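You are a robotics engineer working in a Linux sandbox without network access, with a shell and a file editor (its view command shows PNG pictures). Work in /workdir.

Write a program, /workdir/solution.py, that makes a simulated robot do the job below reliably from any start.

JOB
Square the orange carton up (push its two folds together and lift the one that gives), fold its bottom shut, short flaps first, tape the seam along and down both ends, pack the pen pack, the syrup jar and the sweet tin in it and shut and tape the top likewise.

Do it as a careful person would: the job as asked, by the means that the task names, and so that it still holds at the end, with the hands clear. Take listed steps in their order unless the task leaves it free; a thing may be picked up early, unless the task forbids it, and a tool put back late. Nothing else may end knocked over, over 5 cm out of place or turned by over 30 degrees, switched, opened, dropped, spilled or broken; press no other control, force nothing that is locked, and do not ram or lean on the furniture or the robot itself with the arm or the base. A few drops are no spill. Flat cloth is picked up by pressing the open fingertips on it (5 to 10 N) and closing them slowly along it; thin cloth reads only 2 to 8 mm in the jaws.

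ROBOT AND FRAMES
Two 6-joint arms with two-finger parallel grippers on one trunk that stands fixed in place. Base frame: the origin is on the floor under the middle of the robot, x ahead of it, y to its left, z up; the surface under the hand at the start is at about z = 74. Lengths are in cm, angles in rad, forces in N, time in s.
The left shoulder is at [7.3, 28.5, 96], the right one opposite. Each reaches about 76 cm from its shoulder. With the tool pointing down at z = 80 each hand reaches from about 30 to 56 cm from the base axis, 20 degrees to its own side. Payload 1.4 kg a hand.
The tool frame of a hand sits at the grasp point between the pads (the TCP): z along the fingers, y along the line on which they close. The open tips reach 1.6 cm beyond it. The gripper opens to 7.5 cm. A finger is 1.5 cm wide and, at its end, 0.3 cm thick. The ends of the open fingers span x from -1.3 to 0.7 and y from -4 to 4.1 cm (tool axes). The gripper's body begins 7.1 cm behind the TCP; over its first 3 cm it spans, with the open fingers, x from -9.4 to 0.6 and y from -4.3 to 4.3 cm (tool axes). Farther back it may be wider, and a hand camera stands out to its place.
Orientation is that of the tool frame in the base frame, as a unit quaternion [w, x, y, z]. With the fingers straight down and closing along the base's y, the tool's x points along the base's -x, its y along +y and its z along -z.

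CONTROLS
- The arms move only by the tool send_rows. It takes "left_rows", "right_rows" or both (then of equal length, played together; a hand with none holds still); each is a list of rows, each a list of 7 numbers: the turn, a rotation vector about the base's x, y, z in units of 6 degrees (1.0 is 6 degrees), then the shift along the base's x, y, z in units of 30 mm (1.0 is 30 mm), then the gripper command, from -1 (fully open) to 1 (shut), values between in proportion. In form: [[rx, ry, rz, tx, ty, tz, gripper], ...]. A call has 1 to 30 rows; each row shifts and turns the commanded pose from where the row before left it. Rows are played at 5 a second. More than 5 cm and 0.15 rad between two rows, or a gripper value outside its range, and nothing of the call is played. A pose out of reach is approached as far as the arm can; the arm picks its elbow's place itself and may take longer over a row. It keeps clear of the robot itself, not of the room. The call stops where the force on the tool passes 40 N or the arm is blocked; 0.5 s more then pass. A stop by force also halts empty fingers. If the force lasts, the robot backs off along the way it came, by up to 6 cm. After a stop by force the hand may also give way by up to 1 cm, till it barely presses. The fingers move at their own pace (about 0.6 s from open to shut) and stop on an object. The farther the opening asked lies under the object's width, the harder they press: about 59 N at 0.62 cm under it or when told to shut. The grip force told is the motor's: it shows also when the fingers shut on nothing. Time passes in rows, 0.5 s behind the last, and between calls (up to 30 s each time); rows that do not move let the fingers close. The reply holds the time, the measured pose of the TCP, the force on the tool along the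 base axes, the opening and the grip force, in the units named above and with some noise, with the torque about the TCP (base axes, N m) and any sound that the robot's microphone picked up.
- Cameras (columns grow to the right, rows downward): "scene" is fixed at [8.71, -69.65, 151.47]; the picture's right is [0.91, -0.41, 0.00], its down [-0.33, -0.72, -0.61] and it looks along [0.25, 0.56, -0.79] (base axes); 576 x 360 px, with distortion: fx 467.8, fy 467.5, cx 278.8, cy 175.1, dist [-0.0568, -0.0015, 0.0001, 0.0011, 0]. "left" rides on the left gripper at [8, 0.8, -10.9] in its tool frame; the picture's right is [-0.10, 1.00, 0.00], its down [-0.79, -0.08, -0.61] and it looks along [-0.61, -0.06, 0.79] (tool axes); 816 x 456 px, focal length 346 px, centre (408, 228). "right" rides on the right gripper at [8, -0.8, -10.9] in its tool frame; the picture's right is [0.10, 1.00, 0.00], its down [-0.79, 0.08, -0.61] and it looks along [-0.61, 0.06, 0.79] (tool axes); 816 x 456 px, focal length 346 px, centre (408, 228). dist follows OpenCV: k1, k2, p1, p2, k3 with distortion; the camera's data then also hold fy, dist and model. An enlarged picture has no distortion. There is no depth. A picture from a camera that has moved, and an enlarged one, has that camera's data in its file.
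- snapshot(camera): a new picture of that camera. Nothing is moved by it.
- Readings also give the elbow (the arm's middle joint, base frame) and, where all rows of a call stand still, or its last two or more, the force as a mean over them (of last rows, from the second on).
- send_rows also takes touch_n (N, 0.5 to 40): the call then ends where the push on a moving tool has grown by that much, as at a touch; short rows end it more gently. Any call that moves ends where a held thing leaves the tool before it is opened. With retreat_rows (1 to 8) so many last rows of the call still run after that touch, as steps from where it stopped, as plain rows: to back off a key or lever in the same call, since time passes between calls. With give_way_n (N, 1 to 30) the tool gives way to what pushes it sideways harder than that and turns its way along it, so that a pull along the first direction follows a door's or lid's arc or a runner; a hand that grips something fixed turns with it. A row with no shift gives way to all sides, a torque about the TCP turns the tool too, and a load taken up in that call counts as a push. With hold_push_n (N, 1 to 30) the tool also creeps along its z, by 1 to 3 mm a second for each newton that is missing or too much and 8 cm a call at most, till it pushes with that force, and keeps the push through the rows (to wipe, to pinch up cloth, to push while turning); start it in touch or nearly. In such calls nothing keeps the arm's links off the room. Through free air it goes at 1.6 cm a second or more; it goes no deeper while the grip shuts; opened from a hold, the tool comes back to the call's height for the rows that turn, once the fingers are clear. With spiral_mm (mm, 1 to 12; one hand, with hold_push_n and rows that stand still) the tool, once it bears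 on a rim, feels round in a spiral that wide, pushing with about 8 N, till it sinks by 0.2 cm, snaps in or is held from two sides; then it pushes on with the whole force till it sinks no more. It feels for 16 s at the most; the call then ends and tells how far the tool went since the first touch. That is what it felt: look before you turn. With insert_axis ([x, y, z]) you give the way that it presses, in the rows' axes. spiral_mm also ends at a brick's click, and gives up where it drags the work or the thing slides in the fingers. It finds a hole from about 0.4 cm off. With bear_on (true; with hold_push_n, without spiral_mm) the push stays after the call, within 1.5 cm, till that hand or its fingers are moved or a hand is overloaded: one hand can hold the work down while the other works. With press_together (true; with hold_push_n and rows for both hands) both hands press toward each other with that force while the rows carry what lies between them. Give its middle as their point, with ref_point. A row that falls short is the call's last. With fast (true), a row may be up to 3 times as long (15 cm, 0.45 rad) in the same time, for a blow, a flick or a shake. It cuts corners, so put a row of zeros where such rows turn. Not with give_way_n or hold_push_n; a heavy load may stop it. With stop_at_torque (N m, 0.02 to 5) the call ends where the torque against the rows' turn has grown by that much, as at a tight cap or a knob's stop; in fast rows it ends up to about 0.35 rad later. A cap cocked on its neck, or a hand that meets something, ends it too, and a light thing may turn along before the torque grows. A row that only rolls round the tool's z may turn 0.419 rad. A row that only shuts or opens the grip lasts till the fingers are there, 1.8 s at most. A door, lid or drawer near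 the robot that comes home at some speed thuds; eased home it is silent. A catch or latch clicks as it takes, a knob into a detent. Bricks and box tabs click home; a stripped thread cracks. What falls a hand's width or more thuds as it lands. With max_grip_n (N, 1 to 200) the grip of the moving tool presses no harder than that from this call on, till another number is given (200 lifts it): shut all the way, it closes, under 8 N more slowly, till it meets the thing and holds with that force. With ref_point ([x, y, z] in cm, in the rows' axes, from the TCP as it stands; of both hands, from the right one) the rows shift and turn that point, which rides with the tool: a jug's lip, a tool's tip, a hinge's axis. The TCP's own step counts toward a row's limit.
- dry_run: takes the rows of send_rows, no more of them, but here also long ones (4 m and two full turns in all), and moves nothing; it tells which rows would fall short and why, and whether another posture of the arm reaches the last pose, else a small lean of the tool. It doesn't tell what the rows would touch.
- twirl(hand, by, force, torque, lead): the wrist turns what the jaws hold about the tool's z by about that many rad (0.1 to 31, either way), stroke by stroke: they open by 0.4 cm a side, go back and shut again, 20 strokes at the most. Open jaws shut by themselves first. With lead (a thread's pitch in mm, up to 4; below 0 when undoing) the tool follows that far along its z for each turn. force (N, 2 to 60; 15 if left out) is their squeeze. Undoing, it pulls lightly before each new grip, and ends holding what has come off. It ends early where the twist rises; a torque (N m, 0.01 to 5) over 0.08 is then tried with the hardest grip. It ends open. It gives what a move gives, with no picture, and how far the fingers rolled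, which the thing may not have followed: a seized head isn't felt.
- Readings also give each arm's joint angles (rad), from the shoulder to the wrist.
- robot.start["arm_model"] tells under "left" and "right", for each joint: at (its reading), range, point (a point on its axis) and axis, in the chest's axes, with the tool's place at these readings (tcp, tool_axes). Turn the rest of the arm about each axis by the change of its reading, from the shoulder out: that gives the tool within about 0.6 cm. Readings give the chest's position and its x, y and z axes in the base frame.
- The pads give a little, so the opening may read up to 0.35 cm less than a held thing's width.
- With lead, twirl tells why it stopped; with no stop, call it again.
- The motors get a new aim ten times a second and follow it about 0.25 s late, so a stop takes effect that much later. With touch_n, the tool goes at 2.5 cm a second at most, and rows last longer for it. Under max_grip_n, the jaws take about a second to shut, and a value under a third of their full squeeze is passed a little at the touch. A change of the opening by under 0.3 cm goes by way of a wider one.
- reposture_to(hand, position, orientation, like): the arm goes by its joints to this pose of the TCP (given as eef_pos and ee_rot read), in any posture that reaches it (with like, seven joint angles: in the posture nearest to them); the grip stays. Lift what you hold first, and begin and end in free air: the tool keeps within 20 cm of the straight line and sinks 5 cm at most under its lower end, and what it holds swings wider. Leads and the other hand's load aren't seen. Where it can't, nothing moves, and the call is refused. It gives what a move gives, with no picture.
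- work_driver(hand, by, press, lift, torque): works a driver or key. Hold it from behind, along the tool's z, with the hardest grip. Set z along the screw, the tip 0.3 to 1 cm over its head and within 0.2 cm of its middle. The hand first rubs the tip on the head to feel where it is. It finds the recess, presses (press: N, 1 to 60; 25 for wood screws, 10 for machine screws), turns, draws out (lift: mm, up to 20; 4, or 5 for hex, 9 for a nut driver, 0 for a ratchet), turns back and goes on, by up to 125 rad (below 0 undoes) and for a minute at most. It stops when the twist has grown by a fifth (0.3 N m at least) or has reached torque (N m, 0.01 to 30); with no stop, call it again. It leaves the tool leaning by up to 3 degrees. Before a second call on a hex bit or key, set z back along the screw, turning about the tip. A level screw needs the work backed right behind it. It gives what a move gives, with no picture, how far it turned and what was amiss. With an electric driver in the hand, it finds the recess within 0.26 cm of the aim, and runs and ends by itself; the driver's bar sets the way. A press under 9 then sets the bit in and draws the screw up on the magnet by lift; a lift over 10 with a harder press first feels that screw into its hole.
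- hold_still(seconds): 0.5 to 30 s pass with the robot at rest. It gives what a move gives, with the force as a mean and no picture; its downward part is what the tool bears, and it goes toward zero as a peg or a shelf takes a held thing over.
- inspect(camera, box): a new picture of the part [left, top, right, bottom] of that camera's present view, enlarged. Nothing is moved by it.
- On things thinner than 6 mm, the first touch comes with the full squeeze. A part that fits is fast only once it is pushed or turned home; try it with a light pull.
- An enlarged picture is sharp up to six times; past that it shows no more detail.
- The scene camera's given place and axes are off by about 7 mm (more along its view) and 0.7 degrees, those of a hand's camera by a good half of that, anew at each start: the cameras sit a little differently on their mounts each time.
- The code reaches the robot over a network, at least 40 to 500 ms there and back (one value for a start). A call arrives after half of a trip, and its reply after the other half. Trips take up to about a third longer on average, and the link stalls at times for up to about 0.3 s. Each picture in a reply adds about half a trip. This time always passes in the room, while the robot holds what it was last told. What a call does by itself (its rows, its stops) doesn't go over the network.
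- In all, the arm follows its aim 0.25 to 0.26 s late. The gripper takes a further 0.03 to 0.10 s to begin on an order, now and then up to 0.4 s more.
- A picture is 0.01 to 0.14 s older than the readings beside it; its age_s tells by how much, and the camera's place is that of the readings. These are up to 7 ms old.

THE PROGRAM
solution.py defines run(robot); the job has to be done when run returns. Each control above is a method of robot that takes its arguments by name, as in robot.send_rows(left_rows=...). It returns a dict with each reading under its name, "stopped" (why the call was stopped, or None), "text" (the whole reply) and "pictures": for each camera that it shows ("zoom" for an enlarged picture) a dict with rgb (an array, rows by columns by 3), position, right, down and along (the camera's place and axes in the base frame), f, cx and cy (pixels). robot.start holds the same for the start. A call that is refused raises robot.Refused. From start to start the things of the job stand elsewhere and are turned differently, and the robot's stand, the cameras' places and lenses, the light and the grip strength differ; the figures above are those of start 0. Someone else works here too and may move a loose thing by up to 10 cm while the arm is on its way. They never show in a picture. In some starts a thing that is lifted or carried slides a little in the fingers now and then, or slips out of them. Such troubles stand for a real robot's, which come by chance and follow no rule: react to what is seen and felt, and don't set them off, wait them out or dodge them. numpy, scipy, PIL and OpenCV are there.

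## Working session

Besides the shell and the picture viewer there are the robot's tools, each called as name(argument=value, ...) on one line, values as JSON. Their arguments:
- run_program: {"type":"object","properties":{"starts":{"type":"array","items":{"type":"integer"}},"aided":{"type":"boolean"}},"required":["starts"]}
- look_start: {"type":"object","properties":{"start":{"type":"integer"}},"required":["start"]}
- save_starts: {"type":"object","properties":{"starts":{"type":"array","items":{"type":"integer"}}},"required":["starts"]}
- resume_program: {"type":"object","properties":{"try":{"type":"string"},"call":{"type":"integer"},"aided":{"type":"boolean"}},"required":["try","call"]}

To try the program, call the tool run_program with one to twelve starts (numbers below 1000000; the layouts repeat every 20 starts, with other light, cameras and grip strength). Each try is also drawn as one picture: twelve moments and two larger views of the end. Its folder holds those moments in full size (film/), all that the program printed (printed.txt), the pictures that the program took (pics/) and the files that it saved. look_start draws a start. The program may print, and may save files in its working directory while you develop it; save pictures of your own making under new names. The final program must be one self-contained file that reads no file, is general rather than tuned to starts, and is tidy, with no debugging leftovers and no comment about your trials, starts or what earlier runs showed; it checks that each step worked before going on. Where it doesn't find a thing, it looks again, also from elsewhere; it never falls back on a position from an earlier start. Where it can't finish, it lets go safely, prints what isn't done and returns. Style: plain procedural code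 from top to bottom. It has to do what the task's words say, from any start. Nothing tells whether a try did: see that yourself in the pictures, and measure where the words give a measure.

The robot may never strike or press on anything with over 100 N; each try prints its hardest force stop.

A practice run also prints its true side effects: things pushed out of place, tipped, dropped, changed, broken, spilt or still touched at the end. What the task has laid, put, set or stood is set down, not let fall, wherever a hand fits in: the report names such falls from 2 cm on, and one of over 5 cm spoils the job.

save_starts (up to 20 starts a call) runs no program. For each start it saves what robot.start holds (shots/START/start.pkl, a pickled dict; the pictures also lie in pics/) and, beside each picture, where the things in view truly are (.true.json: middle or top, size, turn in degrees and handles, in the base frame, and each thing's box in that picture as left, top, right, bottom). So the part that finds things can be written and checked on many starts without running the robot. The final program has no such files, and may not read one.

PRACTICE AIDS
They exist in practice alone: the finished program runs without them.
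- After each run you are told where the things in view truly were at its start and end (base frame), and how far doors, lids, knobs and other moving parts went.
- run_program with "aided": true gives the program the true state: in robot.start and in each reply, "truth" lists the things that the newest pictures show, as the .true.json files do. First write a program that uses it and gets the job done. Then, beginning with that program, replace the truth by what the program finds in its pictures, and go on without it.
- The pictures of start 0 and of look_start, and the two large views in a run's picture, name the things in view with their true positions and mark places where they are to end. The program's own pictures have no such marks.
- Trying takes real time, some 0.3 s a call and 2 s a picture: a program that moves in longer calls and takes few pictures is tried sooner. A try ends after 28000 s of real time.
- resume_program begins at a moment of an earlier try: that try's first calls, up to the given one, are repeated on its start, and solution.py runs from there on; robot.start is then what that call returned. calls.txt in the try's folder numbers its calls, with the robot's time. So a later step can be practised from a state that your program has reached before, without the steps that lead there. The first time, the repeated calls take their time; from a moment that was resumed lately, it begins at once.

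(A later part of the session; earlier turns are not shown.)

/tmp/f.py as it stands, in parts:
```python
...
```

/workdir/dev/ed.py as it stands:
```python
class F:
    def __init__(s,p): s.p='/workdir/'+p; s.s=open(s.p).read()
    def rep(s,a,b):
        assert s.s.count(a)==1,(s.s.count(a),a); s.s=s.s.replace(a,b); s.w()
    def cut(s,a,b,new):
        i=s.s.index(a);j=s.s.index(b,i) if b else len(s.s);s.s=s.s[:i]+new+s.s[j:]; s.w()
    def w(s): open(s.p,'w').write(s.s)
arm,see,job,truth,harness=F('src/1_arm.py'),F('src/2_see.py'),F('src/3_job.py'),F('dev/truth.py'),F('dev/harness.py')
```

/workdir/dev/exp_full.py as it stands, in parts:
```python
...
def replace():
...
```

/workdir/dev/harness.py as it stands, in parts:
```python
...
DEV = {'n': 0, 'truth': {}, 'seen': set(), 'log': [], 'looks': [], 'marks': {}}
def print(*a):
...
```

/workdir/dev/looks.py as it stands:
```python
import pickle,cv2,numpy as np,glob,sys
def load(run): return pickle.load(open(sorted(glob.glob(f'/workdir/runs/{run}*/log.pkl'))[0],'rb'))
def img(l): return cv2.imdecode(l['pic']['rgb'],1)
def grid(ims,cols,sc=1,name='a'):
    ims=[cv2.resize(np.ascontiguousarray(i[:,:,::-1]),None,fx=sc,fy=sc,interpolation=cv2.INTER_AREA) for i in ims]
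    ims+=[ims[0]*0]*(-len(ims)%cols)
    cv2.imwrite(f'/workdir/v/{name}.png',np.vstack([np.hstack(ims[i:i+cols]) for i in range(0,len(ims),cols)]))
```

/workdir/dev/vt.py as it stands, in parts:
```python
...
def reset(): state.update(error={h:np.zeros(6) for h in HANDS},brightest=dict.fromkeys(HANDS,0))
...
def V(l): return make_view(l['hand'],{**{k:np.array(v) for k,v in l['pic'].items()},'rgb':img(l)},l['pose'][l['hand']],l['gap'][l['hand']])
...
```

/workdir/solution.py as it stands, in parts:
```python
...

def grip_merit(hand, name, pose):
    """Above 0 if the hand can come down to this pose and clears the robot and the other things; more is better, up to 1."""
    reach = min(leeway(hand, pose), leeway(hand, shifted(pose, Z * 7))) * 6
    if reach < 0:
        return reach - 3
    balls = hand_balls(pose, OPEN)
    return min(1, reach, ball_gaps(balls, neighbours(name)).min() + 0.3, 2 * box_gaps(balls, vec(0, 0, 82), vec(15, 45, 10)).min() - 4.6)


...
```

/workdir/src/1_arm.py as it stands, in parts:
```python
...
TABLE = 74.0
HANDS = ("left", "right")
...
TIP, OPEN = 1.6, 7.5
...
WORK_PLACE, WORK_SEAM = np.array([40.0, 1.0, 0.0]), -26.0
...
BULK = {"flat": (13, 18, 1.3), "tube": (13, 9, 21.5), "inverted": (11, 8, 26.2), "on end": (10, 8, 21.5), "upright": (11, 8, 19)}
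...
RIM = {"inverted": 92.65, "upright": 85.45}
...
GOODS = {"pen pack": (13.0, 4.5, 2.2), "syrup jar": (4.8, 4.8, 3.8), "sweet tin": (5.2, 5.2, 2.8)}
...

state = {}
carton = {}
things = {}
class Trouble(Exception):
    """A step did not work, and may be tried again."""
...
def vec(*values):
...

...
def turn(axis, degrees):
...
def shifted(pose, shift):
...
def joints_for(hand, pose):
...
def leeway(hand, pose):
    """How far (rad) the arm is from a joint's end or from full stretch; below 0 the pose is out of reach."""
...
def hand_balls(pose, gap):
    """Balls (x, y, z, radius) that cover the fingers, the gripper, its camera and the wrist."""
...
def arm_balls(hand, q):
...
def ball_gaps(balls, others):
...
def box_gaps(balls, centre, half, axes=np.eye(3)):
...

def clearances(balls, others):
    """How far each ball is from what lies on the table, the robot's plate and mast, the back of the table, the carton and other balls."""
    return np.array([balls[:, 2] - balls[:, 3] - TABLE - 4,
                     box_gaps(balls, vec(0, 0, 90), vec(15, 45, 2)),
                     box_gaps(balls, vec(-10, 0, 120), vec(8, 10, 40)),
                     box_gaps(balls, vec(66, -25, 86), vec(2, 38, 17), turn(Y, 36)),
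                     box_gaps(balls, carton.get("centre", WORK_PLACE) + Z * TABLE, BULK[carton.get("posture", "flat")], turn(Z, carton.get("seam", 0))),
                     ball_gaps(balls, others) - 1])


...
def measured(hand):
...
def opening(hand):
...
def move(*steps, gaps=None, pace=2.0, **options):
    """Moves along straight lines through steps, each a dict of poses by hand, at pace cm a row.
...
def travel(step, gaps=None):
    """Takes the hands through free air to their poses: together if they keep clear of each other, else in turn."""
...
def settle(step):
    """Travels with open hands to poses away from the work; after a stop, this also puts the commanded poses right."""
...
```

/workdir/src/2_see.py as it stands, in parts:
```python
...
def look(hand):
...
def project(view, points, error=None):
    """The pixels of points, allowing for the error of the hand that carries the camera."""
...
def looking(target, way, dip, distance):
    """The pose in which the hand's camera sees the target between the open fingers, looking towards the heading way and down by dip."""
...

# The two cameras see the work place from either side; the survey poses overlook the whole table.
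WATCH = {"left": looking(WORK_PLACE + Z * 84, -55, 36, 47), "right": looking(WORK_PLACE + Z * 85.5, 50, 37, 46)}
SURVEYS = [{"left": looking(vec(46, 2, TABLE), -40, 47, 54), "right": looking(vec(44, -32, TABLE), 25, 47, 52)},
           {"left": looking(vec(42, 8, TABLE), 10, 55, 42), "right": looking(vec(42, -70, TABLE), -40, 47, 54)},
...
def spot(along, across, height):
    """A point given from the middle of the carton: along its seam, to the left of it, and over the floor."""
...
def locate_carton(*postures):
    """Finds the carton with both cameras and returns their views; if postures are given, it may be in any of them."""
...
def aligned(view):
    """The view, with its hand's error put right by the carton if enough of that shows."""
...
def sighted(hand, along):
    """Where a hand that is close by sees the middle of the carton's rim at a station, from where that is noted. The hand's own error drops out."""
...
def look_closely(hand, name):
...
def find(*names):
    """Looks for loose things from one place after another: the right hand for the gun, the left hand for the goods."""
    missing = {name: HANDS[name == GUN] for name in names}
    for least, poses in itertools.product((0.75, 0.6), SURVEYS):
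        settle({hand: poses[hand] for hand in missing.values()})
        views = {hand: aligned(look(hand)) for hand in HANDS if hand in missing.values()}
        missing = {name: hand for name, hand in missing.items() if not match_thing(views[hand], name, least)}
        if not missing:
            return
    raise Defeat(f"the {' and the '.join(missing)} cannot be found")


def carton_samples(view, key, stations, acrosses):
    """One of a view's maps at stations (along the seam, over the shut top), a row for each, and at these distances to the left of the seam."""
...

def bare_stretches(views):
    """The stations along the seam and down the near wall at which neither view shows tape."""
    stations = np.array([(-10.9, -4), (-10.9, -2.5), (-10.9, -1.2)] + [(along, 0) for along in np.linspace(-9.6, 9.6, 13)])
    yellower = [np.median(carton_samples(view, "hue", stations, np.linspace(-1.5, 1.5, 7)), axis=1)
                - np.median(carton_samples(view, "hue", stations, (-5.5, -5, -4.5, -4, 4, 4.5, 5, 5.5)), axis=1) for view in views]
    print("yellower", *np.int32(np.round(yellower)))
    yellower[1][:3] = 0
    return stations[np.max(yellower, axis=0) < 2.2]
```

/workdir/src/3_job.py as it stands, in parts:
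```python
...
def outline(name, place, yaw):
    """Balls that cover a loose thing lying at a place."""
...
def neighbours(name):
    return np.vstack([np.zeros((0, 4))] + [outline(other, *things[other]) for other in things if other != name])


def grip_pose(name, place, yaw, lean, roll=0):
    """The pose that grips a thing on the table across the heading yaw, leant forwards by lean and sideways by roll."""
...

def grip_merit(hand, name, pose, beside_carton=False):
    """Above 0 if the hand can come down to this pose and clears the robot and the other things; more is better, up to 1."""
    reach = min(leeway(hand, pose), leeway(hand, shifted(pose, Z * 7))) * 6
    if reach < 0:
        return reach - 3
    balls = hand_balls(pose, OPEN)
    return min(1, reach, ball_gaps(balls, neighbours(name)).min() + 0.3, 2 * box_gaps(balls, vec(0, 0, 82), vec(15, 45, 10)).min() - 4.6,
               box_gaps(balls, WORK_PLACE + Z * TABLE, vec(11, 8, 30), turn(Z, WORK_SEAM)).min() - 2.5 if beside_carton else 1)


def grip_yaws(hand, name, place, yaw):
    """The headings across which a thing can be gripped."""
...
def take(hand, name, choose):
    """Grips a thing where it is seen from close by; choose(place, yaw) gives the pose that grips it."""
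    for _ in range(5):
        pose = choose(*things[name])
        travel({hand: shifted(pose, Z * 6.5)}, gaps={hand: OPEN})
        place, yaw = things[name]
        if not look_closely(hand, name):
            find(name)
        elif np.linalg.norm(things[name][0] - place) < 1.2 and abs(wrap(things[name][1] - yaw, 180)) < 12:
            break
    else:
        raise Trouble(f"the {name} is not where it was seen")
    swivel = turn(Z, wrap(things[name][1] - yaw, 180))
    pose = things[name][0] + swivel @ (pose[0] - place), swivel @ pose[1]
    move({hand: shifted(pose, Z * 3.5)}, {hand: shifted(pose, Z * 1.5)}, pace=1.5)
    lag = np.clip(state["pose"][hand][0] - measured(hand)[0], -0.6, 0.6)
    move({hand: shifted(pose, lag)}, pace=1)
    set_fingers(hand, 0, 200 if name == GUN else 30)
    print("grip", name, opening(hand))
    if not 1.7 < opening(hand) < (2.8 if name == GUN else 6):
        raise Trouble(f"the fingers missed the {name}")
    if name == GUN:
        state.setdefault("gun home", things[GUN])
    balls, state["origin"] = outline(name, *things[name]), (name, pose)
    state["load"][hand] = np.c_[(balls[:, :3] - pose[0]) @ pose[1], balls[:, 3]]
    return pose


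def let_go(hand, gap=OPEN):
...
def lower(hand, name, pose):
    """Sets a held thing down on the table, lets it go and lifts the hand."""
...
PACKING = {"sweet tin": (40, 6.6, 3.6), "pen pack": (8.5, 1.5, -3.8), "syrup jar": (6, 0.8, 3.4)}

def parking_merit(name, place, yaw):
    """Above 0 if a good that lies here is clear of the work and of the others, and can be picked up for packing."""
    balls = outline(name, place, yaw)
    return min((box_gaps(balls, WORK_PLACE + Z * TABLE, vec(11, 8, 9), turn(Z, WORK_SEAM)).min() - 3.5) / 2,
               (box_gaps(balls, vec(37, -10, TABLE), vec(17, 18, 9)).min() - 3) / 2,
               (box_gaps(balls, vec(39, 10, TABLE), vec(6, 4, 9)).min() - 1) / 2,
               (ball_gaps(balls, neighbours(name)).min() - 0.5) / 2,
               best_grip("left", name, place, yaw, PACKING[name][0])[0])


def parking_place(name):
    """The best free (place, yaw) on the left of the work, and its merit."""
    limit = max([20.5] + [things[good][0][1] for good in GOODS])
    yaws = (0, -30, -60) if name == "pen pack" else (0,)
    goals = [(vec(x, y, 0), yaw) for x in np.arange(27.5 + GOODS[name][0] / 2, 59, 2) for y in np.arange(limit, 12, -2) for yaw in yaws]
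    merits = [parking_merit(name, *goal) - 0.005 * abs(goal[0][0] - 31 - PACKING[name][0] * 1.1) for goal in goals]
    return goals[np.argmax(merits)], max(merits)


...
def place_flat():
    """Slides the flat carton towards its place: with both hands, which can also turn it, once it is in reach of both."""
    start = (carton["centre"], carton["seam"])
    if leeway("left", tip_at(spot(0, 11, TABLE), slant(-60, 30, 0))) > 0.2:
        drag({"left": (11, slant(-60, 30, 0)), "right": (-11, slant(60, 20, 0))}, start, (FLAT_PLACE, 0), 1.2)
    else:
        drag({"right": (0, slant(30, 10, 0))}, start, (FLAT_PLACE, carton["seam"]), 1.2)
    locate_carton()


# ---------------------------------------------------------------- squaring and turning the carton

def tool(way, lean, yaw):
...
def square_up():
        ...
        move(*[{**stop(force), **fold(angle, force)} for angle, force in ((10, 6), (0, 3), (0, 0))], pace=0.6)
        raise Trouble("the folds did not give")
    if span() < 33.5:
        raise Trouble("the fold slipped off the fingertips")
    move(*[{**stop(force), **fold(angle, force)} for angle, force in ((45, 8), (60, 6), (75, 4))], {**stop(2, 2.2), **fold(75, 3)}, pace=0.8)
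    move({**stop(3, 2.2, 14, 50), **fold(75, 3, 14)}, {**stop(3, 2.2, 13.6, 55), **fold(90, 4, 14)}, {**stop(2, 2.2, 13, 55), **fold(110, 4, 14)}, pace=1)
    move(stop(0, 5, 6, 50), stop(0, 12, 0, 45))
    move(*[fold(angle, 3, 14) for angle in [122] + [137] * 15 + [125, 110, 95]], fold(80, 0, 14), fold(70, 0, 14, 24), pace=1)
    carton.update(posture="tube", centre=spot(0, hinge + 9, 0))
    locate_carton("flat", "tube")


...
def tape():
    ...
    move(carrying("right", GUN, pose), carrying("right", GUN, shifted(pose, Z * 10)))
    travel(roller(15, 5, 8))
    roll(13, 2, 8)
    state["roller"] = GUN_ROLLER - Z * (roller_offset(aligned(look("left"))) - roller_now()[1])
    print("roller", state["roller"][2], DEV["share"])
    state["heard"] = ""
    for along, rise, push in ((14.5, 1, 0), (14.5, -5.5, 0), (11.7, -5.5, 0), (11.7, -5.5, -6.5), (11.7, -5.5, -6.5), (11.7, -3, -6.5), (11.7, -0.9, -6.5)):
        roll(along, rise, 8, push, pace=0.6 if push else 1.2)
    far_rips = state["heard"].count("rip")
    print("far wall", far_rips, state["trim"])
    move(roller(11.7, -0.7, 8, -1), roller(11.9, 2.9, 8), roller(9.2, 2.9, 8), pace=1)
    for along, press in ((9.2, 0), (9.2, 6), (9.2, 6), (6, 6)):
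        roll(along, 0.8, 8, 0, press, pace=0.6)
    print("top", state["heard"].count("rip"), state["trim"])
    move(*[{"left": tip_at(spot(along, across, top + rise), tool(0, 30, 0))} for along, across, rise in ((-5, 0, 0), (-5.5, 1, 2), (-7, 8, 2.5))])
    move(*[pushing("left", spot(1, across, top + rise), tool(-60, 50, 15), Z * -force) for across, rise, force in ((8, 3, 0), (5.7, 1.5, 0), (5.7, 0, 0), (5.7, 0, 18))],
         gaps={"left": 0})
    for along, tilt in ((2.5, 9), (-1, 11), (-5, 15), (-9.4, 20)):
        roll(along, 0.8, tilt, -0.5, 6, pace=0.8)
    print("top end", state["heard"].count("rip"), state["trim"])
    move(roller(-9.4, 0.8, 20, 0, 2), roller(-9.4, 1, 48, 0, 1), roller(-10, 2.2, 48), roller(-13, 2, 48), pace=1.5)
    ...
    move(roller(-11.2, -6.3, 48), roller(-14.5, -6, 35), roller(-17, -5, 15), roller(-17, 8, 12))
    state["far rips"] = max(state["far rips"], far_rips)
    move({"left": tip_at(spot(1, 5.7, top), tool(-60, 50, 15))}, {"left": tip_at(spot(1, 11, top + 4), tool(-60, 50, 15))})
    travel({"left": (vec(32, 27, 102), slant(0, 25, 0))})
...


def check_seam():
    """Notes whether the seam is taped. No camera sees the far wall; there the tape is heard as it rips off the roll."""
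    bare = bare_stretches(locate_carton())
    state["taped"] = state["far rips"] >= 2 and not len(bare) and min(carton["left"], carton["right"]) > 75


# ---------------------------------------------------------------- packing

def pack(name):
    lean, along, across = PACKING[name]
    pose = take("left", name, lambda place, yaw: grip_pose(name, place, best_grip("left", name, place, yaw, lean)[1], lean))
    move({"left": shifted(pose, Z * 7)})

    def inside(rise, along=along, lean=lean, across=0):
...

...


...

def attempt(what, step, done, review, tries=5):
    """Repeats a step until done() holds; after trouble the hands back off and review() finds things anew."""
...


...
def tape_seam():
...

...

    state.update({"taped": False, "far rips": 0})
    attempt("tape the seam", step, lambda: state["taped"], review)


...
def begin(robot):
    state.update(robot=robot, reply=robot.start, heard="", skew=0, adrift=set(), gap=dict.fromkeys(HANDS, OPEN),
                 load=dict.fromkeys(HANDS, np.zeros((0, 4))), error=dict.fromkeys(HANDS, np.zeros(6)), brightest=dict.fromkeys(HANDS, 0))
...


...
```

```bash
cd /workdir && sed -i 's/for t,way,dip,d in .*/for t,way,dip,d in [((48,-3,83),103,18,27),((48,-3,83),100,18,27),((48,-3,82),100,20,28)]:/' /tmp/f.py && ./py /tmp/f.py; cat > /tmp/e.py <<'E'
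from ed import *
see.rep('''SURVEYS = [''','''FAR_WATCH = {"right": looking(vec(48, -3, 82), 100, 20, 28)}
SURVEYS = [''')
see.rep("see the work place from either side; the survey","see the work place from either side, and the right one its far end; the survey")
see.cut('''def bare_stretches''',None,'''def tape_shows(view, stations):
    """Whether the seam is yellower than the card beside it, at each station."""
    seam, beside = (np.median(carton_samples(view, "hue", stations, acrosses), axis=1)
                    for acrosses in (np.linspace(-1.5, 1.5, 7), (-5.5, -5, -4.5, -4, 4, 4.5, 5, 5.5)))
    DEV.setdefault("yellower", []).append("".join(str(int(np.clip(round(v), 0, 9))) for v in seam - beside))
    return seam - beside > 2


''')
job.cut('''def check_seam''','''# ---------------------------------------------------------------- packing''','''def check_seam():
    """Notes whether the flaps lie shut, with tape along the seam and down both end walls."""
    views = locate_carton()
    settle(FAR_WATCH)
    views.append(aligned(look("right")))
    top = np.any([tape_shows(view, [(along, 0) for along in range(-9, 10, 2)]) for view in views], axis=0)
    ends = [tape_shows(view, [(along, -depth) for depth in (1.5, 3, 4.2)]) for view, along in ((views[0], -10.9), (views[2], 10.9))]
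    print("yellower", *DEV.pop("yellower"))
    state["taped"] = top.all() and np.all(ends) and min(carton["left"], carton["right"]) > 75


''')
job.rep('''    far_rips = state["heard"].count("rip")
    print("far wall", far_rips, state["trim"])''','''    print("far wall", state["heard"].count("rip"), state["trim"])''')
job.rep('''    state["far rips"] = max(state["far rips"], far_rips)
''','')
job.rep('''state.update({"taped": False, "far rips": 0})''','''state["taped"] = False''')
job.rep('''def grip_merit(hand, name, pose, beside_carton=False):''','''def grip_merit(hand, name, pose):''')
job.rep('''               box_gaps(balls, WORK_PLACE + Z * TABLE, vec(11, 8, 30), turn(Z, WORK_SEAM)).min() - 2.5 if beside_carton else 1)''',
'''               1 if carton["posture"] == "flat" else (carton_gaps(balls).min() - 1) / 3)''')
arm.rep('''def clearances(''','''def carton_gaps(balls):
    return box_gaps(balls, carton["centre"] + Z * TABLE, BULK[carton["posture"]], turn(Z, carton["seam"]))


def clearances(''')
arm.rep('''box_gaps(balls, carton.get("centre", WORK_PLACE) + Z * TABLE, BULK[carton.get("posture", "flat")], turn(Z, carton.get("seam", 0))),''','''carton_gaps(balls),''')
job.cut('''def parking_merit''','''def parking_place''','''def work_gap(balls):
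    return box_gaps(balls, WORK_PLACE + Z * TABLE, BULK["upright"], turn(Z, WORK_SEAM)).min()


def packing_grip(name, place, yaw):
    """The merit and the pose of the best grip for packing a good, with the carton standing at the work place."""
    poses = [grip_pose(name, place, way, PACKING[name][0]) for way in grip_yaws("left", name, place, yaw)]
    return max(((min(grip_merit("left", name, pose), work_gap(hand_balls(pose, OPEN)) / 2 - 1), pose) for pose in poses), key=lambda pair: pair[0])


def parking_merit(name, place, yaw):
    """Above 0 if a good that lies here is clear of the work and of the others, and can be picked up for packing."""
    balls = outline(name, place, yaw)
    room = min(work_gap(balls) - 3.5,
               box_gaps(balls, vec(37, -10, TABLE), vec(17, 18, 9)).min() - 3,
               box_gaps(balls, vec(39, 10, TABLE), vec(6, 4, 9)).min() - 1,
               ball_gaps(balls, neighbours(name)).min() - 0.5)
    return min(room / 2, packing_grip(name, place, yaw)[0])


''')
job.cut('''def pack(name)''','''def attempt''','''def inside(name, rise, along, lean, across=0):
    """A step that holds a good so far over the carton's floor."""
    pose = grip_pose(name, spot(along, across, 0) + state["offset"], carton["seam"], lean, 2 * across)
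    return {"left": shifted(pose, Z * (0.7 + rise))}


def pack(name):
    lean, along, across = PACKING[name]
    pose = take("left", name, lambda place, yaw: packing_grip(name, place, yaw)[1])
    move({"left": shifted(pose, Z * 7)})
    state["offset"] = np.zeros(3)
    travel(inside(name, 22, along / 2 + 1, 28))
    state["offset"] = sighted("left", 0) * DEV.get("use", 0)
    # The hand with its camera is nearly as long as the carton: the good goes in first, then the hand moves forward to let the camera in.
    way_in = [inside(name, *at) for at in ((22, along / 2 + 1, 28), (14.5, along / 2 + 1, 16 + lean / 3), (13.5, along + 0.5, 12 + lean / 2),
                                           (10.5, along + 0.7, lean), (6, along, lean), (3.5, along, lean, across))]
    move(*way_in, pace=1.5)
    move(inside(name, -1.5, along, lean, across), pace=0.8)
    print("floor", measured("left")[0][2] - state["pose"]["left"][0][2] - 1.5)
    if measured("left")[0][2] > state["pose"]["left"][0][2] + 2.8:
        raise Trouble(f"the {name} did not get down to the carton's floor")
    let_go("left", GOODS[name][1] + 1)
    del things[name]
    move(*way_in[::-1], gaps={"left": [state["gap"]["left"]] * 3 + [OPEN] * 3})


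def lies_inside(name):
    """Whether a good is seen in the carton, from over its middle or from over its far half."""
    for along in (1, 5):
        settle(inside(name, 15, along, 30))
        if look_closely("left", name) and carton_gaps(outline(name, *things[name])).max() < -2:
            return True
    return False


# ---------------------------------------------------------------- the job

def back_off():
    """Draws the hands up and away from whatever they touch, and puts what they hold back where it was taken."""
    for hand in HANDS:
        if opening(hand) < 1.7 or not len(state["load"][hand]):
            let_go(hand, max(opening(hand), 3))
        position, axes = measured(hand)
        steps = [{hand: (position, axes)}]
        for rise in range(1, 29, 3):
            pose = position + Z * rise - axes[:, 2] * 1.5, axes
            if leeway(hand, pose) < 0 or clearances(arm_balls(hand, joints_for(hand, steps[-1][hand])), NO_BALLS)[[0, 4]].min() > 2:
                break
            steps.append({hand: pose})
        move(*steps)
    for hand in HANDS:
        if len(state["load"][hand]):
            lower(hand, *state["origin"])


''')
job.rep('''        find(name)
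        locate_carton()
''','''        locate_carton()
        if name in things and lies_inside(name):
            del things[name]
        find(*[good for good in GOODS if good in things])
''')
see.rep('''        settle({hand: poses[hand] for hand in missing.values()})
''','''        settle({hand: poses[hand] for hand in missing.values()})
''')
for f in(job,):
    f.s=f.s.replace("np.zeros((0, 4))","NO_BALLS");f.w()
arm.rep('''
state = {}''','''NO_BALLS = np.zeros((0, 4))

state = {}''')
job.rep('''carton.update(posture="tube", centre=spot(0, hinge + 9, 0))''','''carton.update(posture="tube", centre=spot(0, hinge + 9, 0), shear=0)''')
job.rep('''skew=0, adrift''','''skew=0, offset=np.zeros(3), adrift''')
E
./py /tmp/e.py; echo "def experiment(): DEV['use']=1; steps(0,11)" | ./mk
```

```text
(48, -3, 83) 103 18 27 0.17 [9.7 8.1 3.2] [ 15.  -19.5  91.3] [422. 293.] [333. 283.] [433. 125.] [345. 158.]
(48, -3, 83) 100 18 27 0.28 [9.7 8.6 3. ] [ 14.  -20.4  91.3] [418. 292.] [335. 284.] [429. 124.] [348. 159.]
(48, -3, 82) 100 20 28 0.28 [9.5 8.3 3.3] [ 14.4 -20.9  91.6] [416. 301.] [335. 293.] [426. 138.] [348. 171.]
```

run_program(starts=[25,21,39,42,43,44], aided=true)

```text
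start 25: the program ran to its end; ended at 517 s after 302 calls; force stops 0; side effects: kit carton front bottom is still touched; picture: runs/074_start25/film.png
truly, at the start (base frame, cm): orange carton middle [48.9, -13.7, 74.2], turned -81.0 degrees; pen pack middle [61.1, 6.4, 75.1], turned -178.0 degrees; orange carton inside top [44.0, -14.5, 81.8], turned -81.0 degrees; syrup jar middle [50.7, 20.3, 75.9], turned 130.0 degrees; sweet tin middle [47.5, 2.7, 75.4], turned -25.0 degrees; orange carton left bottom flap middle [39.6, -12.2, 74.8], turned to 0.0 degrees (shut 90.0, open 0.0); orange carton front bottom flap middle [39.7, -15.2, 74.2], turned to 0.0 degrees (shut 90.0, open 0.0); orange carton back bottom flap middle [42.1, -30.0, 75.1], turned to 0.0 degrees (shut 90.0, open 0.0); orange carton left wall middle [48.5, -10.7, 74.8], turned to 2.0 degrees (shut 90.0, open 0.0); orange carton back wall middle [51.3, -28.5, 75.1], turned to 178.0 degrees (shut 90.0, open 0.0); orange carton left top flap middle [57.3, -9.3, 74.8], turned to 0.0 degrees (shut 90.0, open 0.0); orange carton front top flap middle [58.2, -12.2, 74.2], turned to 0.0 degrees (shut 90.0, open 0.0); orange carton back top flap middle [60.6, -27.0, 75.1], turned to 0.0 degrees (shut 90.0, open 0.0)
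truly, at the end (base frame, cm): orange carton middle [43.0, 7.1, 87.0], turned 154.0 degrees; pen pack middle [37.2, 20.1, 75.1], turned -179.0 degrees; syrup jar middle [50.7, 20.3, 75.9], turned 130.0 degrees; sweet tin middle [57.4, 16.4, 75.4], turned -8.0 degrees; orange carton left bottom flap middle [47.6, -2.4, 96.6], turned to 18.1 degrees (shut 90.0, open 0.0); orange carton right bottom flap middle [31.3, 5.0, 96.1], turned to 36.6 degrees (shut 90.0, open 0.0); orange carton front bottom flap middle [43.5, 8.1, 96.3], turned to -2.2 degrees (shut 90.0, open 0.0); orange carton left wall middle [48.2, -4.0, 87.8], turned to 81.0 degrees (shut 90.0, open 0.0); orange carton right wall middle [29.0, 5.5, 87.9], turned to 81.0 degrees (shut 90.0, open 0.0); orange carton back bottom flap middle [34.6, -4.8, 98.0], turned to -3.8 degrees (shut 90.0, open 0.0); orange carton back wall middle [34.2, -5.5, 88.7], turned to 99.0 degrees (shut 90.0, open 0.0); orange carton right top flap middle [28.6, 4.7, 78.9], turned to 0.2 degrees (shut 90.0, open 0.0); orange carton left top flap middle [47.8, -4.9, 78.9], turned to -1.4 degrees (shut 90.0, open 0.0); orange carton front top flap middle [42.3, 5.7, 77.8], turned to 7.1 degrees (shut 90.0, open 0.0); leaflet middle [79.1, -20.9, 87.3], turned -99.0 degrees
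truly, parts that move: orange carton left bottom flap turns from 90 (shut) to 0 (open) degrees: 0 at the start, -7.1 to 34.7 on the way, 18.1 at the end; orange carton front bottom flap turns from 90 (shut) to 0 (open) degrees: 0 at the start, -9.9 to 3.2 on the way, -2.2 at the end; orange carton back bottom flap turns from 90 (shut) to 0 (open) degrees: 0 at the start, -14.3 to 1.3 on the way, -3.8 at the end; orange carton left wall turns from 90 (shut) to 0 (open) degrees: 2 at the start, 2 to 126.8 on the way, 81 at the end; orange carton back wall turns from 90 (shut) to 0 (open) degrees: 178 at the start, 53.2 to 178 on the way, 99 at the end; orange carton left top flap turns from 90 (shut) to 0 (open) degrees: 0 at the start, -1.9 to 0 on the way, -1.4 at the end; orange carton front top flap turns from 90 (shut) to 0 (open) degrees: 0 at the start, -0.2 to 18.4 on the way, 7.1 at the end; orange carton back top flap turns from 90 (shut) to 0 (open) degrees: 0 at the start, -1.1 to 1.9 on the way, 0.4 at the end

start 21: the program ran to its end; ended at 1069 s after 486 calls; force stops 0; side effects: none; picture: runs/074_start21/film.png
truly, at the start (base frame, cm): orange carton middle [40.6, -15.3, 74.2], turned -101.0 degrees; pen pack middle [53.8, 8.3, 75.1], turned -105.0 degrees; orange carton inside top [35.7, -14.3, 81.8], turned -101.0 degrees; syrup jar middle [54.1, 28.2, 75.9], turned 59.0 degrees; sweet tin middle [42.8, 4.9, 75.4], turned -177.0 degrees; orange carton left bottom flap middle [32.3, -10.6, 74.8], turned to 0.0 degrees (shut 90.0, open 0.0); orange carton left wall middle [41.1, -12.3, 74.8], turned to 2.0 degrees (shut 90.0, open 0.0); orange carton front bottom flap middle [31.4, -13.5, 74.2], turned to 0.0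 degrees (shut 90.0, open 0.0); orange carton back bottom flap middle [28.5, -28.2, 75.1], turned to 0.0 degrees (shut 90.0, open 0.0); orange carton back wall middle [37.8, -30.0, 75.1], turned to 178.0 degrees (shut 90.0, open 0.0); orange carton left top flap middle [50.0, -14.0, 74.8], turned to 0.0 degrees (shut 90.0, open 0.0); orange carton front top flap middle [49.8, -17.0, 74.2], turned to 0.0 degrees (shut 90.0, open 0.0); orange carton right bottom flap middle [28.4, -31.3, 74.4], turned to -0.0 degrees (shut 90.0, open 0.0); orange carton right wall middle [37.2, -33.0, 74.4], turned to 2.0 degrees (shut 90.0, open 0.0); orange carton back top flap middle [47.0, -31.7, 75.1], turned to 0.0 degrees (shut 90.0, open 0.0); orange carton right top flap middle [46.0, -34.6, 74.4], turned to -0.0 degrees (shut 90.0, open 0.0)
truly, at the end (base frame, cm): orange carton middle [43.8, 7.7, 87.1], turned 156.0 degrees; pen pack middle [40.5, 29.0, 75.1], turned 2.0 degrees; orange carton inside top [40.6, 0.7, 92.1], turned 156.0 degrees; syrup jar middle [54.1, 28.2, 75.9], turned 59.0 degrees; sweet tin middle [58.0, 20.2, 75.4], turned -129.0 degrees; orange carton left wall middle [50.3, -3.7, 87.1], turned to 89.7 degrees (shut 90.0, open 0.0); orange carton left bottom flap middle [46.8, -2.1, 92.3], turned to 90.5 degrees (shut 90.0, open 0.0); orange carton back wall middle [37.4, -6.3, 87.1], turned to 90.3 degrees (shut 90.0, open 0.0); orange carton left top flap middle [50.3, -3.7, 78.2], turned to 0.0 degrees (shut 90.0, open 0.0); orange carton back bottom flap middle [38.9, -2.8, 92.7], turned to 90.2 degrees (shut 90.0, open 0.0); orange carton back top flap middle [37.4, -6.2, 77.8], turned to 0.9 degrees (shut 90.0, open 0.0); orange carton front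 bottom flap middle [42.2, 4.2, 92.7], turned to 90.3 degrees (shut 90.0, open 0.0); orange carton right bottom flap middle [34.3, 3.5, 92.3], turned to 90.5 degrees (shut 90.0, open 0.0); leaflet middle [73.5, -6.6, 87.3], turned -98.0 degrees; orange carton right wall middle [30.8, 5.1, 87.1], turned to 89.7 degrees (shut 90.0, open 0.0); orange carton front top flap middle [43.8, 7.7, 77.8], turned to -0.6 degrees (shut 90.0, open 0.0)
truly, parts that move: orange carton left bottom flap turns from 90 (shut) to 0 (open) degrees: 0 at the start, 0 to 165.6 on the way, 90.5 at the end; orange carton left wall turns from 90 (shut) to 0 (open) degrees: 2 at the start, 2 to 129.8 on the way, 89.7 at the end; orange carton front bottom flap turns from 90 (shut) to 0 (open) degrees: 0 at the start, -8.9 to 90.4 on the way, 90.3 at the end; orange carton back bottom flap turns from 90 (shut) to 0 (open) degrees: 0 at the start, -4.8 to 90.4 on the way, 90.2 at the end; orange carton back wall turns from 90 (shut) to 0 (open) degrees: 178 at the start, 50.2 to 178 on the way, 90.3 at the end; orange carton left top flap turns from 90 (shut) to 0 (open) degrees: 0 at the start, 0 to 0 on the way, 0 at the end; orange carton front top flap turns from 90 (shut) to 0 (open) degrees: 0 at the start, -0.8 to 2.7 on the way, -0.6 at the end; orange carton right bottom flap turns from 90 (shut) to 0 (open) degrees: -0 at the start, -0 to 168 on the way, 90.5 at the end

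start 39: the program ran to its end; ended at 931 s after 528 calls; force stops 0; side effects: none; picture: runs/074_start39/film.png
truly, at the start (base frame, cm): orange carton middle [33.5, -24.6, 74.2], turned -70.0 degrees; pen pack middle [52.9, 9.7, 75.1], turned 44.0 degrees; orange carton inside top [28.9, -26.3, 81.8], turned -70.0 degrees; syrup jar middle [43.1, -7.9, 75.9], turned -151.0 degrees; sweet tin middle [33.7, 2.4, 75.4], turned -41.0 degrees; orange carton front bottom flap middle [24.7, -27.8, 74.2], turned to 0.0 degrees (shut 90.0, open 0.0); orange carton left bottom flap middle [24.1, -24.8, 74.8], turned to 0.0 degrees (shut 90.0, open 0.0); orange carton back bottom flap middle [29.7, -41.9, 75.1], turned to 0.0 degrees (shut 90.0, open 0.0); orange carton left wall middle [32.5, -21.8, 74.8], turned to 2.0 degrees (shut 90.0, open 0.0); orange carton back wall middle [38.6, -38.7, 75.1], turned to 178.0 degrees (shut 90.0, open 0.0); orange carton right bottom flap middle [31.1, -44.6, 74.4], turned to -0.0 degrees (shut 90.0, open 0.0); orange carton left top flap middle [41.0, -18.7, 74.8], turned to 0.0 degrees (shut 90.0, open 0.0); orange carton front top flap middle [42.4, -21.4, 74.2], turned to 0.0 degrees (shut 90.0, open 0.0); orange carton back top flap middle [47.4, -35.6, 75.1], turned to 0.0 degrees (shut 90.0, open 0.0); red tape gun middle [40.1, -66.9, 76.9], turned 15.0 degrees
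truly, at the end (base frame, cm): orange carton middle [43.9, 9.1, 79.7], turned -30.0 degrees; red tape gun middle [39.9, -67.2, 76.9], turned 14.0 degrees; orange carton left top flap middle [34.5, 5.9, 84.7], turned to 92.7 degrees (shut 90.0, open 0.0); orange carton left wall middle [31.1, 7.7, 79.7], turned to 87.4 degrees (shut 90.0, open 0.0); orange carton front top flap middle [42.0, 5.8, 85.3], turned to 90.4 degrees (shut 90.0, open 0.0); orange carton back top flap middle [38.7, -1.2, 85.3], turned to 89.8 degrees (shut 90.0, open 0.0); orange carton right top flap middle [46.2, -1.3, 84.9], turned to 90.5 degrees (shut 90.0, open 0.0); orange carton back wall middle [36.8, -4.5, 79.7], turned to 92.6 degrees (shut 90.0, open 0.0); orange carton right wall middle [49.6, -3.0, 79.7], turned to 87.4 degrees (shut 90.0, open 0.0)
truly, parts that move: orange carton front bottom flap turns from 90 (shut) to 0 (open) degrees: 0 at the start, -8.3 to 90.4 on the way, 90 at the end; orange carton left bottom flap turns from 90 (shut) to 0 (open) degrees: 0 at the start, 0 to 172 on the way, 89.7 at the end; orange carton back bottom flap turns from 90 (shut) to 0 (open) degrees: 0 at the start, 0 to 90.3 on the way, 90 at the end; orange carton left wall turns from 90 (shut) to 0 (open) degrees: 2 at the start, 2 to 129.7 on the way, 87.4 at the end; orange carton back wall turns from 90 (shut) to 0 (open) degrees: 178 at the start, 50.3 to 178 on the way, 92.6 at the end; orange carton right bottom flap turns from 90 (shut) to 0 (open) degrees: -0 at the start, -0 to 172 on the way, 89.7 at the end; orange carton left top flap turns from 90 (shut) to 0 (open) degrees: 0 at the start, -4.3 to 172 on the way, 92.7 at the end; orange carton front top flap turns from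 90 (shut) to 0 (open) degrees: 0 at the start, -7.4 to 90.4 on the way, 90.4 at the end

start 42: the program ran to its end; ended at 1388 s after 648 calls; force stops 0; side effects: kit carton back top is still touched; kit carton front top is still touched; kit gun is still touched; picture: runs/074_start42/film.png
truly, at the start (base frame, cm): orange carton middle [39.9, -13.6, 74.2], turned -76.0 degrees; pen pack middle [55.5, 26.1, 75.1], turned -68.0 degrees; orange carton inside top [35.1, -14.8, 81.8], turned -76.0 degrees; syrup jar middle [37.2, 24.3, 75.9], turned -122.0 degrees; sweet tin middle [40.6, 6.5, 75.4], turned -42.0 degrees; orange carton left bottom flap middle [30.5, -12.8, 74.8], turned to 0.0 degrees (shut 90.0, open 0.0); orange carton front bottom flap middle [30.8, -15.8, 74.2], turned to 0.0 degrees (shut 90.0, open 0.0); orange carton left wall middle [39.2, -10.7, 74.8], turned to 2.0 degrees (shut 90.0, open 0.0); orange carton back bottom flap middle [34.4, -30.4, 75.1], turned to 0.0 degrees (shut 90.0, open 0.0); orange carton left top flap middle [47.9, -8.5, 74.8], turned to 0.0 degrees (shut 90.0, open 0.0); orange carton front top flap middle [49.0, -11.4, 74.2], turned to 0.0 degrees (shut 90.0, open 0.0); orange carton back wall middle [43.5, -28.1, 75.1], turned to 178.0 degrees (shut 90.0, open 0.0); orange carton right bottom flap middle [35.5, -33.2, 74.4], turned to -0.0 degrees (shut 90.0, open 0.0); orange carton right wall middle [44.2, -31.1, 74.4], turned to 2.0 degrees (shut 90.0, open 0.0); orange carton back top flap middle [52.6, -25.9, 75.1], turned to 0.0 degrees (shut 90.0, open 0.0); orange carton right top flap middle [53.0, -28.9, 74.4], turned to -0.0 degrees (shut 90.0, open 0.0)
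truly, at the end (base frame, cm): orange carton middle [41.8, 8.6, 79.7], turned -32.0 degrees; orange carton left top flap middle [31.9, 5.6, 84.5], turned to 96.8 degrees (shut 90.0, open 0.0); orange carton left wall middle [28.7, 7.6, 79.7], turned to 89.7 degrees (shut 90.0, open 0.0); red tape gun middle [50.6, -6.8, 103.4], turned -9.0 degrees; orange carton front top flap middle [39.8, 5.3, 85.3], turned to 89.4 degrees (shut 90.0, open 0.0); orange carton back top flap middle [35.8, -1.3, 85.2], turned to 90.8 degrees (shut 90.0, open 0.0); orange carton back wall middle [33.8, -4.5, 79.7], turned to 90.3 degrees (shut 90.0, open 0.0); orange carton right top flap middle [43.7, -1.6, 84.4], turned to 97.3 degrees (shut 90.0, open 0.0); orange carton right wall middle [46.9, -3.6, 79.7], turned to 89.7 degrees (shut 90.0, open 0.0); leaflet middle [68.9, -10.5, 87.3], turned -84.0 degrees
truly, parts that move: orange carton left bottom flap turns from 90 (shut) to 0 (open) degrees: 0 at the start, 0 to 172 on the way, 89.8 at the end; orange carton front bottom flap turns from 90 (shut) to 0 (open) degrees: 0 at the start, -7.1 to 90.5 on the way, 90 at the end; orange carton left wall turns from 90 (shut) to 0 (open) degrees: 2 at the start, 2 to 131.7 on the way, 89.7 at the end; orange carton back bottom flap turns from 90 (shut) to 0 (open) degrees: 0 at the start, -6.8 to 90.6 on the way, 90.1 at the end; orange carton left top flap turns from 90 (shut) to 0 (open) degrees: 0 at the start, -1.8 to 172 on the way, 96.8 at the end; orange carton front top flap turns from 90 (shut) to 0 (open) degrees: 0 at the start, -6.4 to 90.3 on the way, 89.4 at the end; orange carton back wall turns from 90 (shut) to 0 (open) degrees: 178 at the start, 48.3 to 178 on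 the way, 90.3 at the end; orange carton right bottom flap turns from 90 (shut) to 0 (open) degrees: -0 at the start, -0 to 172 on the way, 89.8 at the end

start 43: the program ran to its end; ended at 713 s after 367 calls; force stops 1, the hardest at 40 N; side effects: kit gun is still touched; picture: runs/074_start43/film.png
truly, at the start (base frame, cm): orange carton middle [36.3, -14.2, 74.2], turned -74.0 degrees; pen pack middle [55.1, 28.9, 75.1], turned -26.0 degrees; orange carton inside top [31.6, -15.6, 81.8], turned -74.0 degrees; syrup jar middle [38.4, 11.5, 75.9], turned 105.0 degrees; sweet tin middle [37.2, 2.0, 75.4], turned 91.0 degrees; orange carton front bottom flap middle [27.3, -16.9, 74.2], turned to 0.0 degrees (shut 90.0, open 0.0); orange carton back bottom flap middle [31.6, -31.2, 75.1], turned to 0.0 degrees (shut 90.0, open 0.0); orange carton left bottom flap middle [26.9, -13.9, 74.8], turned to 0.0 degrees (shut 90.0, open 0.0); orange carton back wall middle [40.6, -28.6, 75.1], turned to 178.0 degrees (shut 90.0, open 0.0); orange carton left wall middle [35.5, -11.3, 74.8], turned to 2.0 degrees (shut 90.0, open 0.0); orange carton front top flap middle [45.3, -11.6, 74.2], turned to 0.0 degrees (shut 90.0, open 0.0); orange carton back top flap middle [49.6, -25.9, 75.1], turned to 0.0 degrees (shut 90.0, open 0.0); orange carton left top flap middle [44.1, -8.8, 74.8], turned to 0.0 degrees (shut 90.0, open 0.0); red tape gun middle [42.0, -46.2, 76.9], turned 2.0 degrees; leaflet middle [67.8, -12.1, 87.3], turned -94.0 degrees
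truly, at the end (base frame, cm): orange carton middle [44.3, 8.0, 87.1], turned 157.0 degrees; pen pack middle [55.1, 28.9, 75.1], turned -26.0 degrees; orange carton inside top [41.3, 0.9, 92.1], turned 157.0 degrees; syrup jar middle [38.1, 29.0, 75.9], turned 131.0 degrees; sweet tin middle [58.1, 19.0, 75.4], turned 124.0 degrees; red tape gun middle [37.5, -45.0, 77.0], turned 49.0 degrees; orange carton right bottom flap middle [34.6, 3.5, 92.3], turned to 90.1 degrees (shut 90.0, open 0.0); orange carton right wall middle [31.2, 5.1, 87.1], turned to 87.4 degrees (shut 90.0, open 0.0); orange carton front bottom flap middle [42.8, 4.5, 92.7], turned to 90.3 degrees (shut 90.0, open 0.0); orange carton back bottom flap middle [39.3, -2.4, 92.7], turned to 90.2 degrees (shut 90.0, open 0.0); orange carton right top flap middle [31.2, 5.1, 78.2], turned to 0.1 degrees (shut 90.0, open 0.0); orange carton left bottom flap middle [47.4, -1.5, 92.3], turned to 90.1 degrees (shut 90.0, open 0.0); orange carton back wall middle [37.8, -6.0, 87.1], turned to 92.6 degrees (shut 90.0, open 0.0); orange carton front top flap middle [44.3, 7.9, 77.8], turned to 0.9 degrees (shut 90.0, open 0.0); orange carton left wall middle [50.9, -3.1, 87.1], turned to 87.4 degrees (shut 90.0, open 0.0); orange carton back top flap middle [37.8, -5.9, 77.8], turned to 0.8 degrees (shut 90.0, open 0.0)
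truly, parts that move: orange carton front bottom flap turns from 90 (shut) to 0 (open) degrees: 0 at the start, -8.4 to 90.3 on the way, 90.3 at the end; orange carton back bottom flap turns from 90 (shut) to 0 (open) degrees: 0 at the start, -4.5 to 90.3 on the way, 90.2 at the end; orange carton left bottom flap turns from 90 (shut) to 0 (open) degrees: 0 at the start, 0 to 172 on the way, 90.1 at the end; orange carton back wall turns from 90 (shut) to 0 (open) degrees: 178 at the start, 50.1 to 178 on the way, 92.6 at the end; orange carton left wall turns from 90 (shut) to 0 (open) degrees: 2 at the start, 2 to 129.9 on the way, 87.4 at the end; orange carton front top flap turns from 90 (shut) to 0 (open) degrees: 0 at the start, -0.5 to 2.8 on the way, 0.9 at the end; orange carton back top flap turns from 90 (shut) to 0 (open) degrees: 0 at the start, 0 to 5 on the way, 0.8 at the end; orange carton left top flap turns from 90 (shut) to 0 (open) degrees: 0 at the start, 0 to 0 on the way, 0 at the end

start 44: the program ran to its end; ended at 1097 s after 469 calls; force stops 0; side effects: none; picture: runs/074_start44/film.png
truly, at the start (base frame, cm): pen pack middle [37.7, 11.9, 75.1], turned -137.0 degrees; orange carton inside top [34.1, -8.8, 81.8], turned -95.0 degrees; syrup jar middle [63.6, 18.1, 75.9], turned -62.0 degrees; sweet tin middle [55.0, 23.4, 75.4], turned 67.0 degrees; orange carton front bottom flap middle [29.7, -8.5, 74.2], turned to 0.0 degrees (shut 90.0, open 0.0); orange carton left bottom flap middle [30.3, -5.5, 74.8], turned to 0.0 degrees (shut 90.0, open 0.0); orange carton back bottom flap middle [28.4, -23.4, 75.1], turned to 0.0 degrees (shut 90.0, open 0.0); orange carton left wall middle [39.3, -6.2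, 74.8], turned to 2.0 degrees (shut 90.0, open 0.0); orange carton back wall middle [37.8, -24.2, 75.1], turned to 178.0 degrees (shut 90.0, open 0.0); orange carton right bottom flap middle [28.6, -26.4, 74.4], turned to -0.0 degrees (shut 90.0, open 0.0); orange carton right wall middle [37.5, -27.2, 74.4], turned to 2.0 degrees (shut 90.0, open 0.0); orange carton left top flap middle [48.2, -7.0, 74.8], turned to 0.0 degrees (shut 90.0, open 0.0); orange carton front top flap middle [48.4, -10.0, 74.2], turned to 0.0 degrees (shut 90.0, open 0.0); orange carton back top flap middle [47.1, -25.0, 75.1], turned to 0.0 degrees (shut 90.0, open 0.0); orange carton right top flap middle [46.5, -27.9, 74.4], turned to -0.0 degrees (shut 90.0, open 0.0); leaflet middle [70.4, -11.5, 87.3], turned -79.0 degrees
truly, at the end (base frame, cm): orange carton middle [44.2, 7.4, 87.1], turned 157.0 degrees; pen pack middle [41.2, 24.6, 75.1], turned -180.0 degrees; orange carton inside top [41.1, 0.3, 92.1], turned 157.0 degrees; syrup jar middle [51.6, 17.3, 75.9], turned -66.0 degrees; sweet tin middle [55.0, 23.4, 75.4], turned 67.0 degrees; orange carton left wall middle [50.6, -3.8, 87.1], turned to 87.6 degrees (shut 90.0, open 0.0); orange carton left bottom flap middle [47.2, -2.2, 92.0], turned to 94.4 degrees (shut 90.0, open 0.0); orange carton back wall middle [37.5, -6.5, 87.1], turned to 92.4 degrees (shut 90.0, open 0.0); orange carton left top flap middle [50.6, -3.8, 78.2], turned to 0.0 degrees (shut 90.0, open 0.0); orange carton back bottom flap middle [39.0, -3.0, 92.7], turned to 90.3 degrees (shut 90.0, open 0.0); orange carton back top flap middle [37.5, -6.4, 77.8], turned to 1.2 degrees (shut 90.0, open 0.0); leaflet middle [70.4, -11.5, 87.3], turned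 -79.0 degrees; orange carton front bottom flap middle [42.7, 3.9, 92.7], turned to 90.4 degrees (shut 90.0, open 0.0); orange carton right bottom flap middle [34.5, 3.1, 92.1], turned to 93.3 degrees (shut 90.0, open 0.0); orange carton right wall middle [31.0, 4.7, 87.1], turned to 87.6 degrees (shut 90.0, open 0.0); orange carton front top flap middle [44.2, 7.3, 77.8], turned to 1.0 degrees (shut 90.0, open 0.0)
truly, parts that move: orange carton front bottom flap turns from 90 (shut) to 0 (open) degrees: 0 at the start, -7.9 to 90.4 on the way, 90.4 at the end; orange carton left bottom flap turns from 90 (shut) to 0 (open) degrees: 0 at the start, -2.6 to 172 on the way, 94.4 at the end; orange carton back bottom flap turns from 90 (shut) to 0 (open) degrees: 0 at the start, -4.4 to 90.4 on the way, 90.3 at the end; orange carton left wall turns from 90 (shut) to 0 (open) degrees: 2 at the start, 2 to 134.9 on the way, 87.6 at the end; orange carton back wall turns from 90 (shut) to 0 (open) degrees: 178 at the start, 45.1 to 178 on the way, 92.4 at the end; orange carton right bottom flap turns from 90 (shut) to 0 (open) degrees: -0 at the start, -0 to 172 on the way, 93.3 at the end; orange carton right wall turns from 90 (shut) to 0 (open) degrees: 2 at the start, 2 to 134.9 on the way, 87.6 at the end; orange carton left top flap turns from 90 (shut) to 0 (open) degrees: 0 at the start, 0 to 0 on the way, 0 at the end
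```

```bash
cd /workdir && ./lg 074 'Trouble|yellower|pinched' | sed 's/yellower//g; s/pinched/p/g'
```

```text
#### 074_start21
#0@0|#1@5|20 T: move goods aside: fingers missed sweet tin.|33 T: move goods aside: stopped in row 2 (left hand): held thing left tool|#2@53|#3@81|#4@89|120 p 1.08 5.1|150 p 1.47 9.1|#5@196|270  6666655434 5655431000 0000121000 077 333|323  6666555435 6655310000 0000112000 077 333|376  6666554434 5654200002 0000001010 067 333|428  6665554335 5542102305 0000000010 066 543|486  6665555435 5655410010 0000122000 077 333|486 EXC Defeat(several tries to tape seam failed) [experiment:1514, steps:1491, tape_seam:1369, attempt:1311]|
#### 074_start25
#0@0|#1@9|#2@29|#3@57|#4@65|88 p 0.91 2.5|141 p 3.41 21.5|144 T: fold far flap: fingers did not pinch far flap.|191 T: fold far flap: far flap stuck.|231 T: fold far flap: far flap stuck.|260 T: fold far flap: stopped in row 1 (left hand): arm was blocked|299 p 0.82 0.1|302 T: fold far flap: fingers did not pinch far flap.|302 EXC Defeat(several tries to fold far flap failed) [experiment:1514, steps:1491, fold_flaps:1342, attempt:1311]|
#### 074_start39
#0@0|#1@7|#2@40|#3@69|#4@77|100 p 0.78 13.7|129 p 1.39 20.0|#5@177|247  6544444336 5555421478 0000010030 777 555|#6@247|#7@255|#8@263|#9@315|341 p 0.65 27.9|344 T: fold near flap: fingers did not pinch near flap.|379 p 0.68 8.9|409 p 1.6 17.9|#10@465|516  7676666666 6655531069 0037654433 545 444|#11@516|#end@528|
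#### 074_start42
#0@0|#1@5|#2@15|#3@45|#4@53|91 p 0.78 14.6|121 p 0.97 24.5|#5@169|239  6666666667 6555432342 7500000600 078 600|292  7767666667 6655423451 3301310500 877 554|#6@292|#7@300|#8@308|#9@357|382 p 0.63 37.8|385 T: fold near flap: fingers did not pinch near flap.|413 p 0.69 23.4|444 p 0.69 23.2|#10@499|531 T: tape seam: row 14 (row 14: arm would meet robots body; short by 1.3 cm and 0.0 rad).|547  7676667666 5565542245 7985543344 000 665|561 T: tape seam: guns roller is not to be seen over seam.|576  6777776767 6655542245 9997544345 000 655|590 T: tape seam: guns roller is not to be seen over seam.|605  7677677667 5655542389 8997543444 000 665|619 T: tape seam: guns roller is not to be seen over seam.|634  7777776766 5665542245 8987433244 000 655|648 T: tape seam: guns roller is not to be seen over seam.|648 EXC Defeat(several tries to tape seam failed) [experiment:1514, steps:1491, tape_seam:1369, attempt:1311]|
#### 074_start43
#0@0|#1@9|#2@29|#3@57|#4@65|96 p 0.78 30.7|126 p 1.26 9.9|#5@174|231 T: tape seam: row 17 (row 17: joint 4 at its end (1 is at shoulder); short by 0.7 cm and 0.035 rad).|247  5666555444 5655542473 9990000092 066 344|300  6666555334 5555433693 9990000090 166 444|359  6655544329 6555433693 7800000090 077 444|366 T: tape seam: stopped in row 2 (right hand): force on tool passed its limit at 40 N |367 T: tape seam: send_rows was refused: -1.0026666666666668 is not a number from -1 to 1.|367 EXC Defeat(several tries to tape seam failed) [experiment:1514, steps:1491, tape_seam:1369, attempt:1311]|
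#### 074_start44
#0@0|#1@9|#2@31|#3@59|#4@67|99 p 0.92 30.7|131 p 1.19 18.6|#5@182|244  6655530000 2000135999 8000000009 500 333|303  6565543000 5554300080 0004014299 700 133|357  6655530004 4321138990 0000000009 601 433|416  6666544310 4433103990 0000411090 877 334|469  6665554100 4321125990 0000002099 777 134|469 EXC Defeat(several tries to tape seam failed) [experiment:1514, steps:1491, tape_seam:1369, attempt:1311]|
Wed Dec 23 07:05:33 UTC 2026
```

```bash
cd /workdir && cat > dev/vseam.py <<'E'
from vt import *
# vseam.py run:n ...  (n = call number of the far look)
ims=[]
for a in sys.argv[1:]:
    r,n=a.split(':');reset();L=load(r)['looks']
    for l in L[:8]: V(l)
    i=[k for k,l in enumerate(L) if l['n']==int(n)][0];carton.update(L[i]['carton']);state['error']=L[i]['error']
    vs=[V(L[i-2]),V(L[i-1]),aligned(V(L[i]))];top=RIM[carton['posture']]+.45
    for v in vs:
        P=project(v,np.array([spot(a,c,top+z) for a,z in[(10.9,-1.5),(10.9,-4.2),(-10.9,-1.5),(-10.9,-4.2),(-9,0),(9,0)] for c in(-4.7,0,4.7)]))
        c=P.mean(0).astype(int);w=90;im=cv2.resize(cv2.getRectSubPix(v['rgb'],(2*w+40,2*w-20),tuple(map(float,c))),None,fx=2.2,fy=2.2)
        for p in P: cv2.circle(im,tuple(np.int32((p-c+(w+20,w-10))*2.2).tolist()),2,(0,0,255),-1)
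        ims.append(im[::-1,::-1])
grid(ims,3)
E
./py dev/vseam.py 074_start21:270 074_start42:239 074_start43:300 074_start44:244
```

```text
(no output)
```

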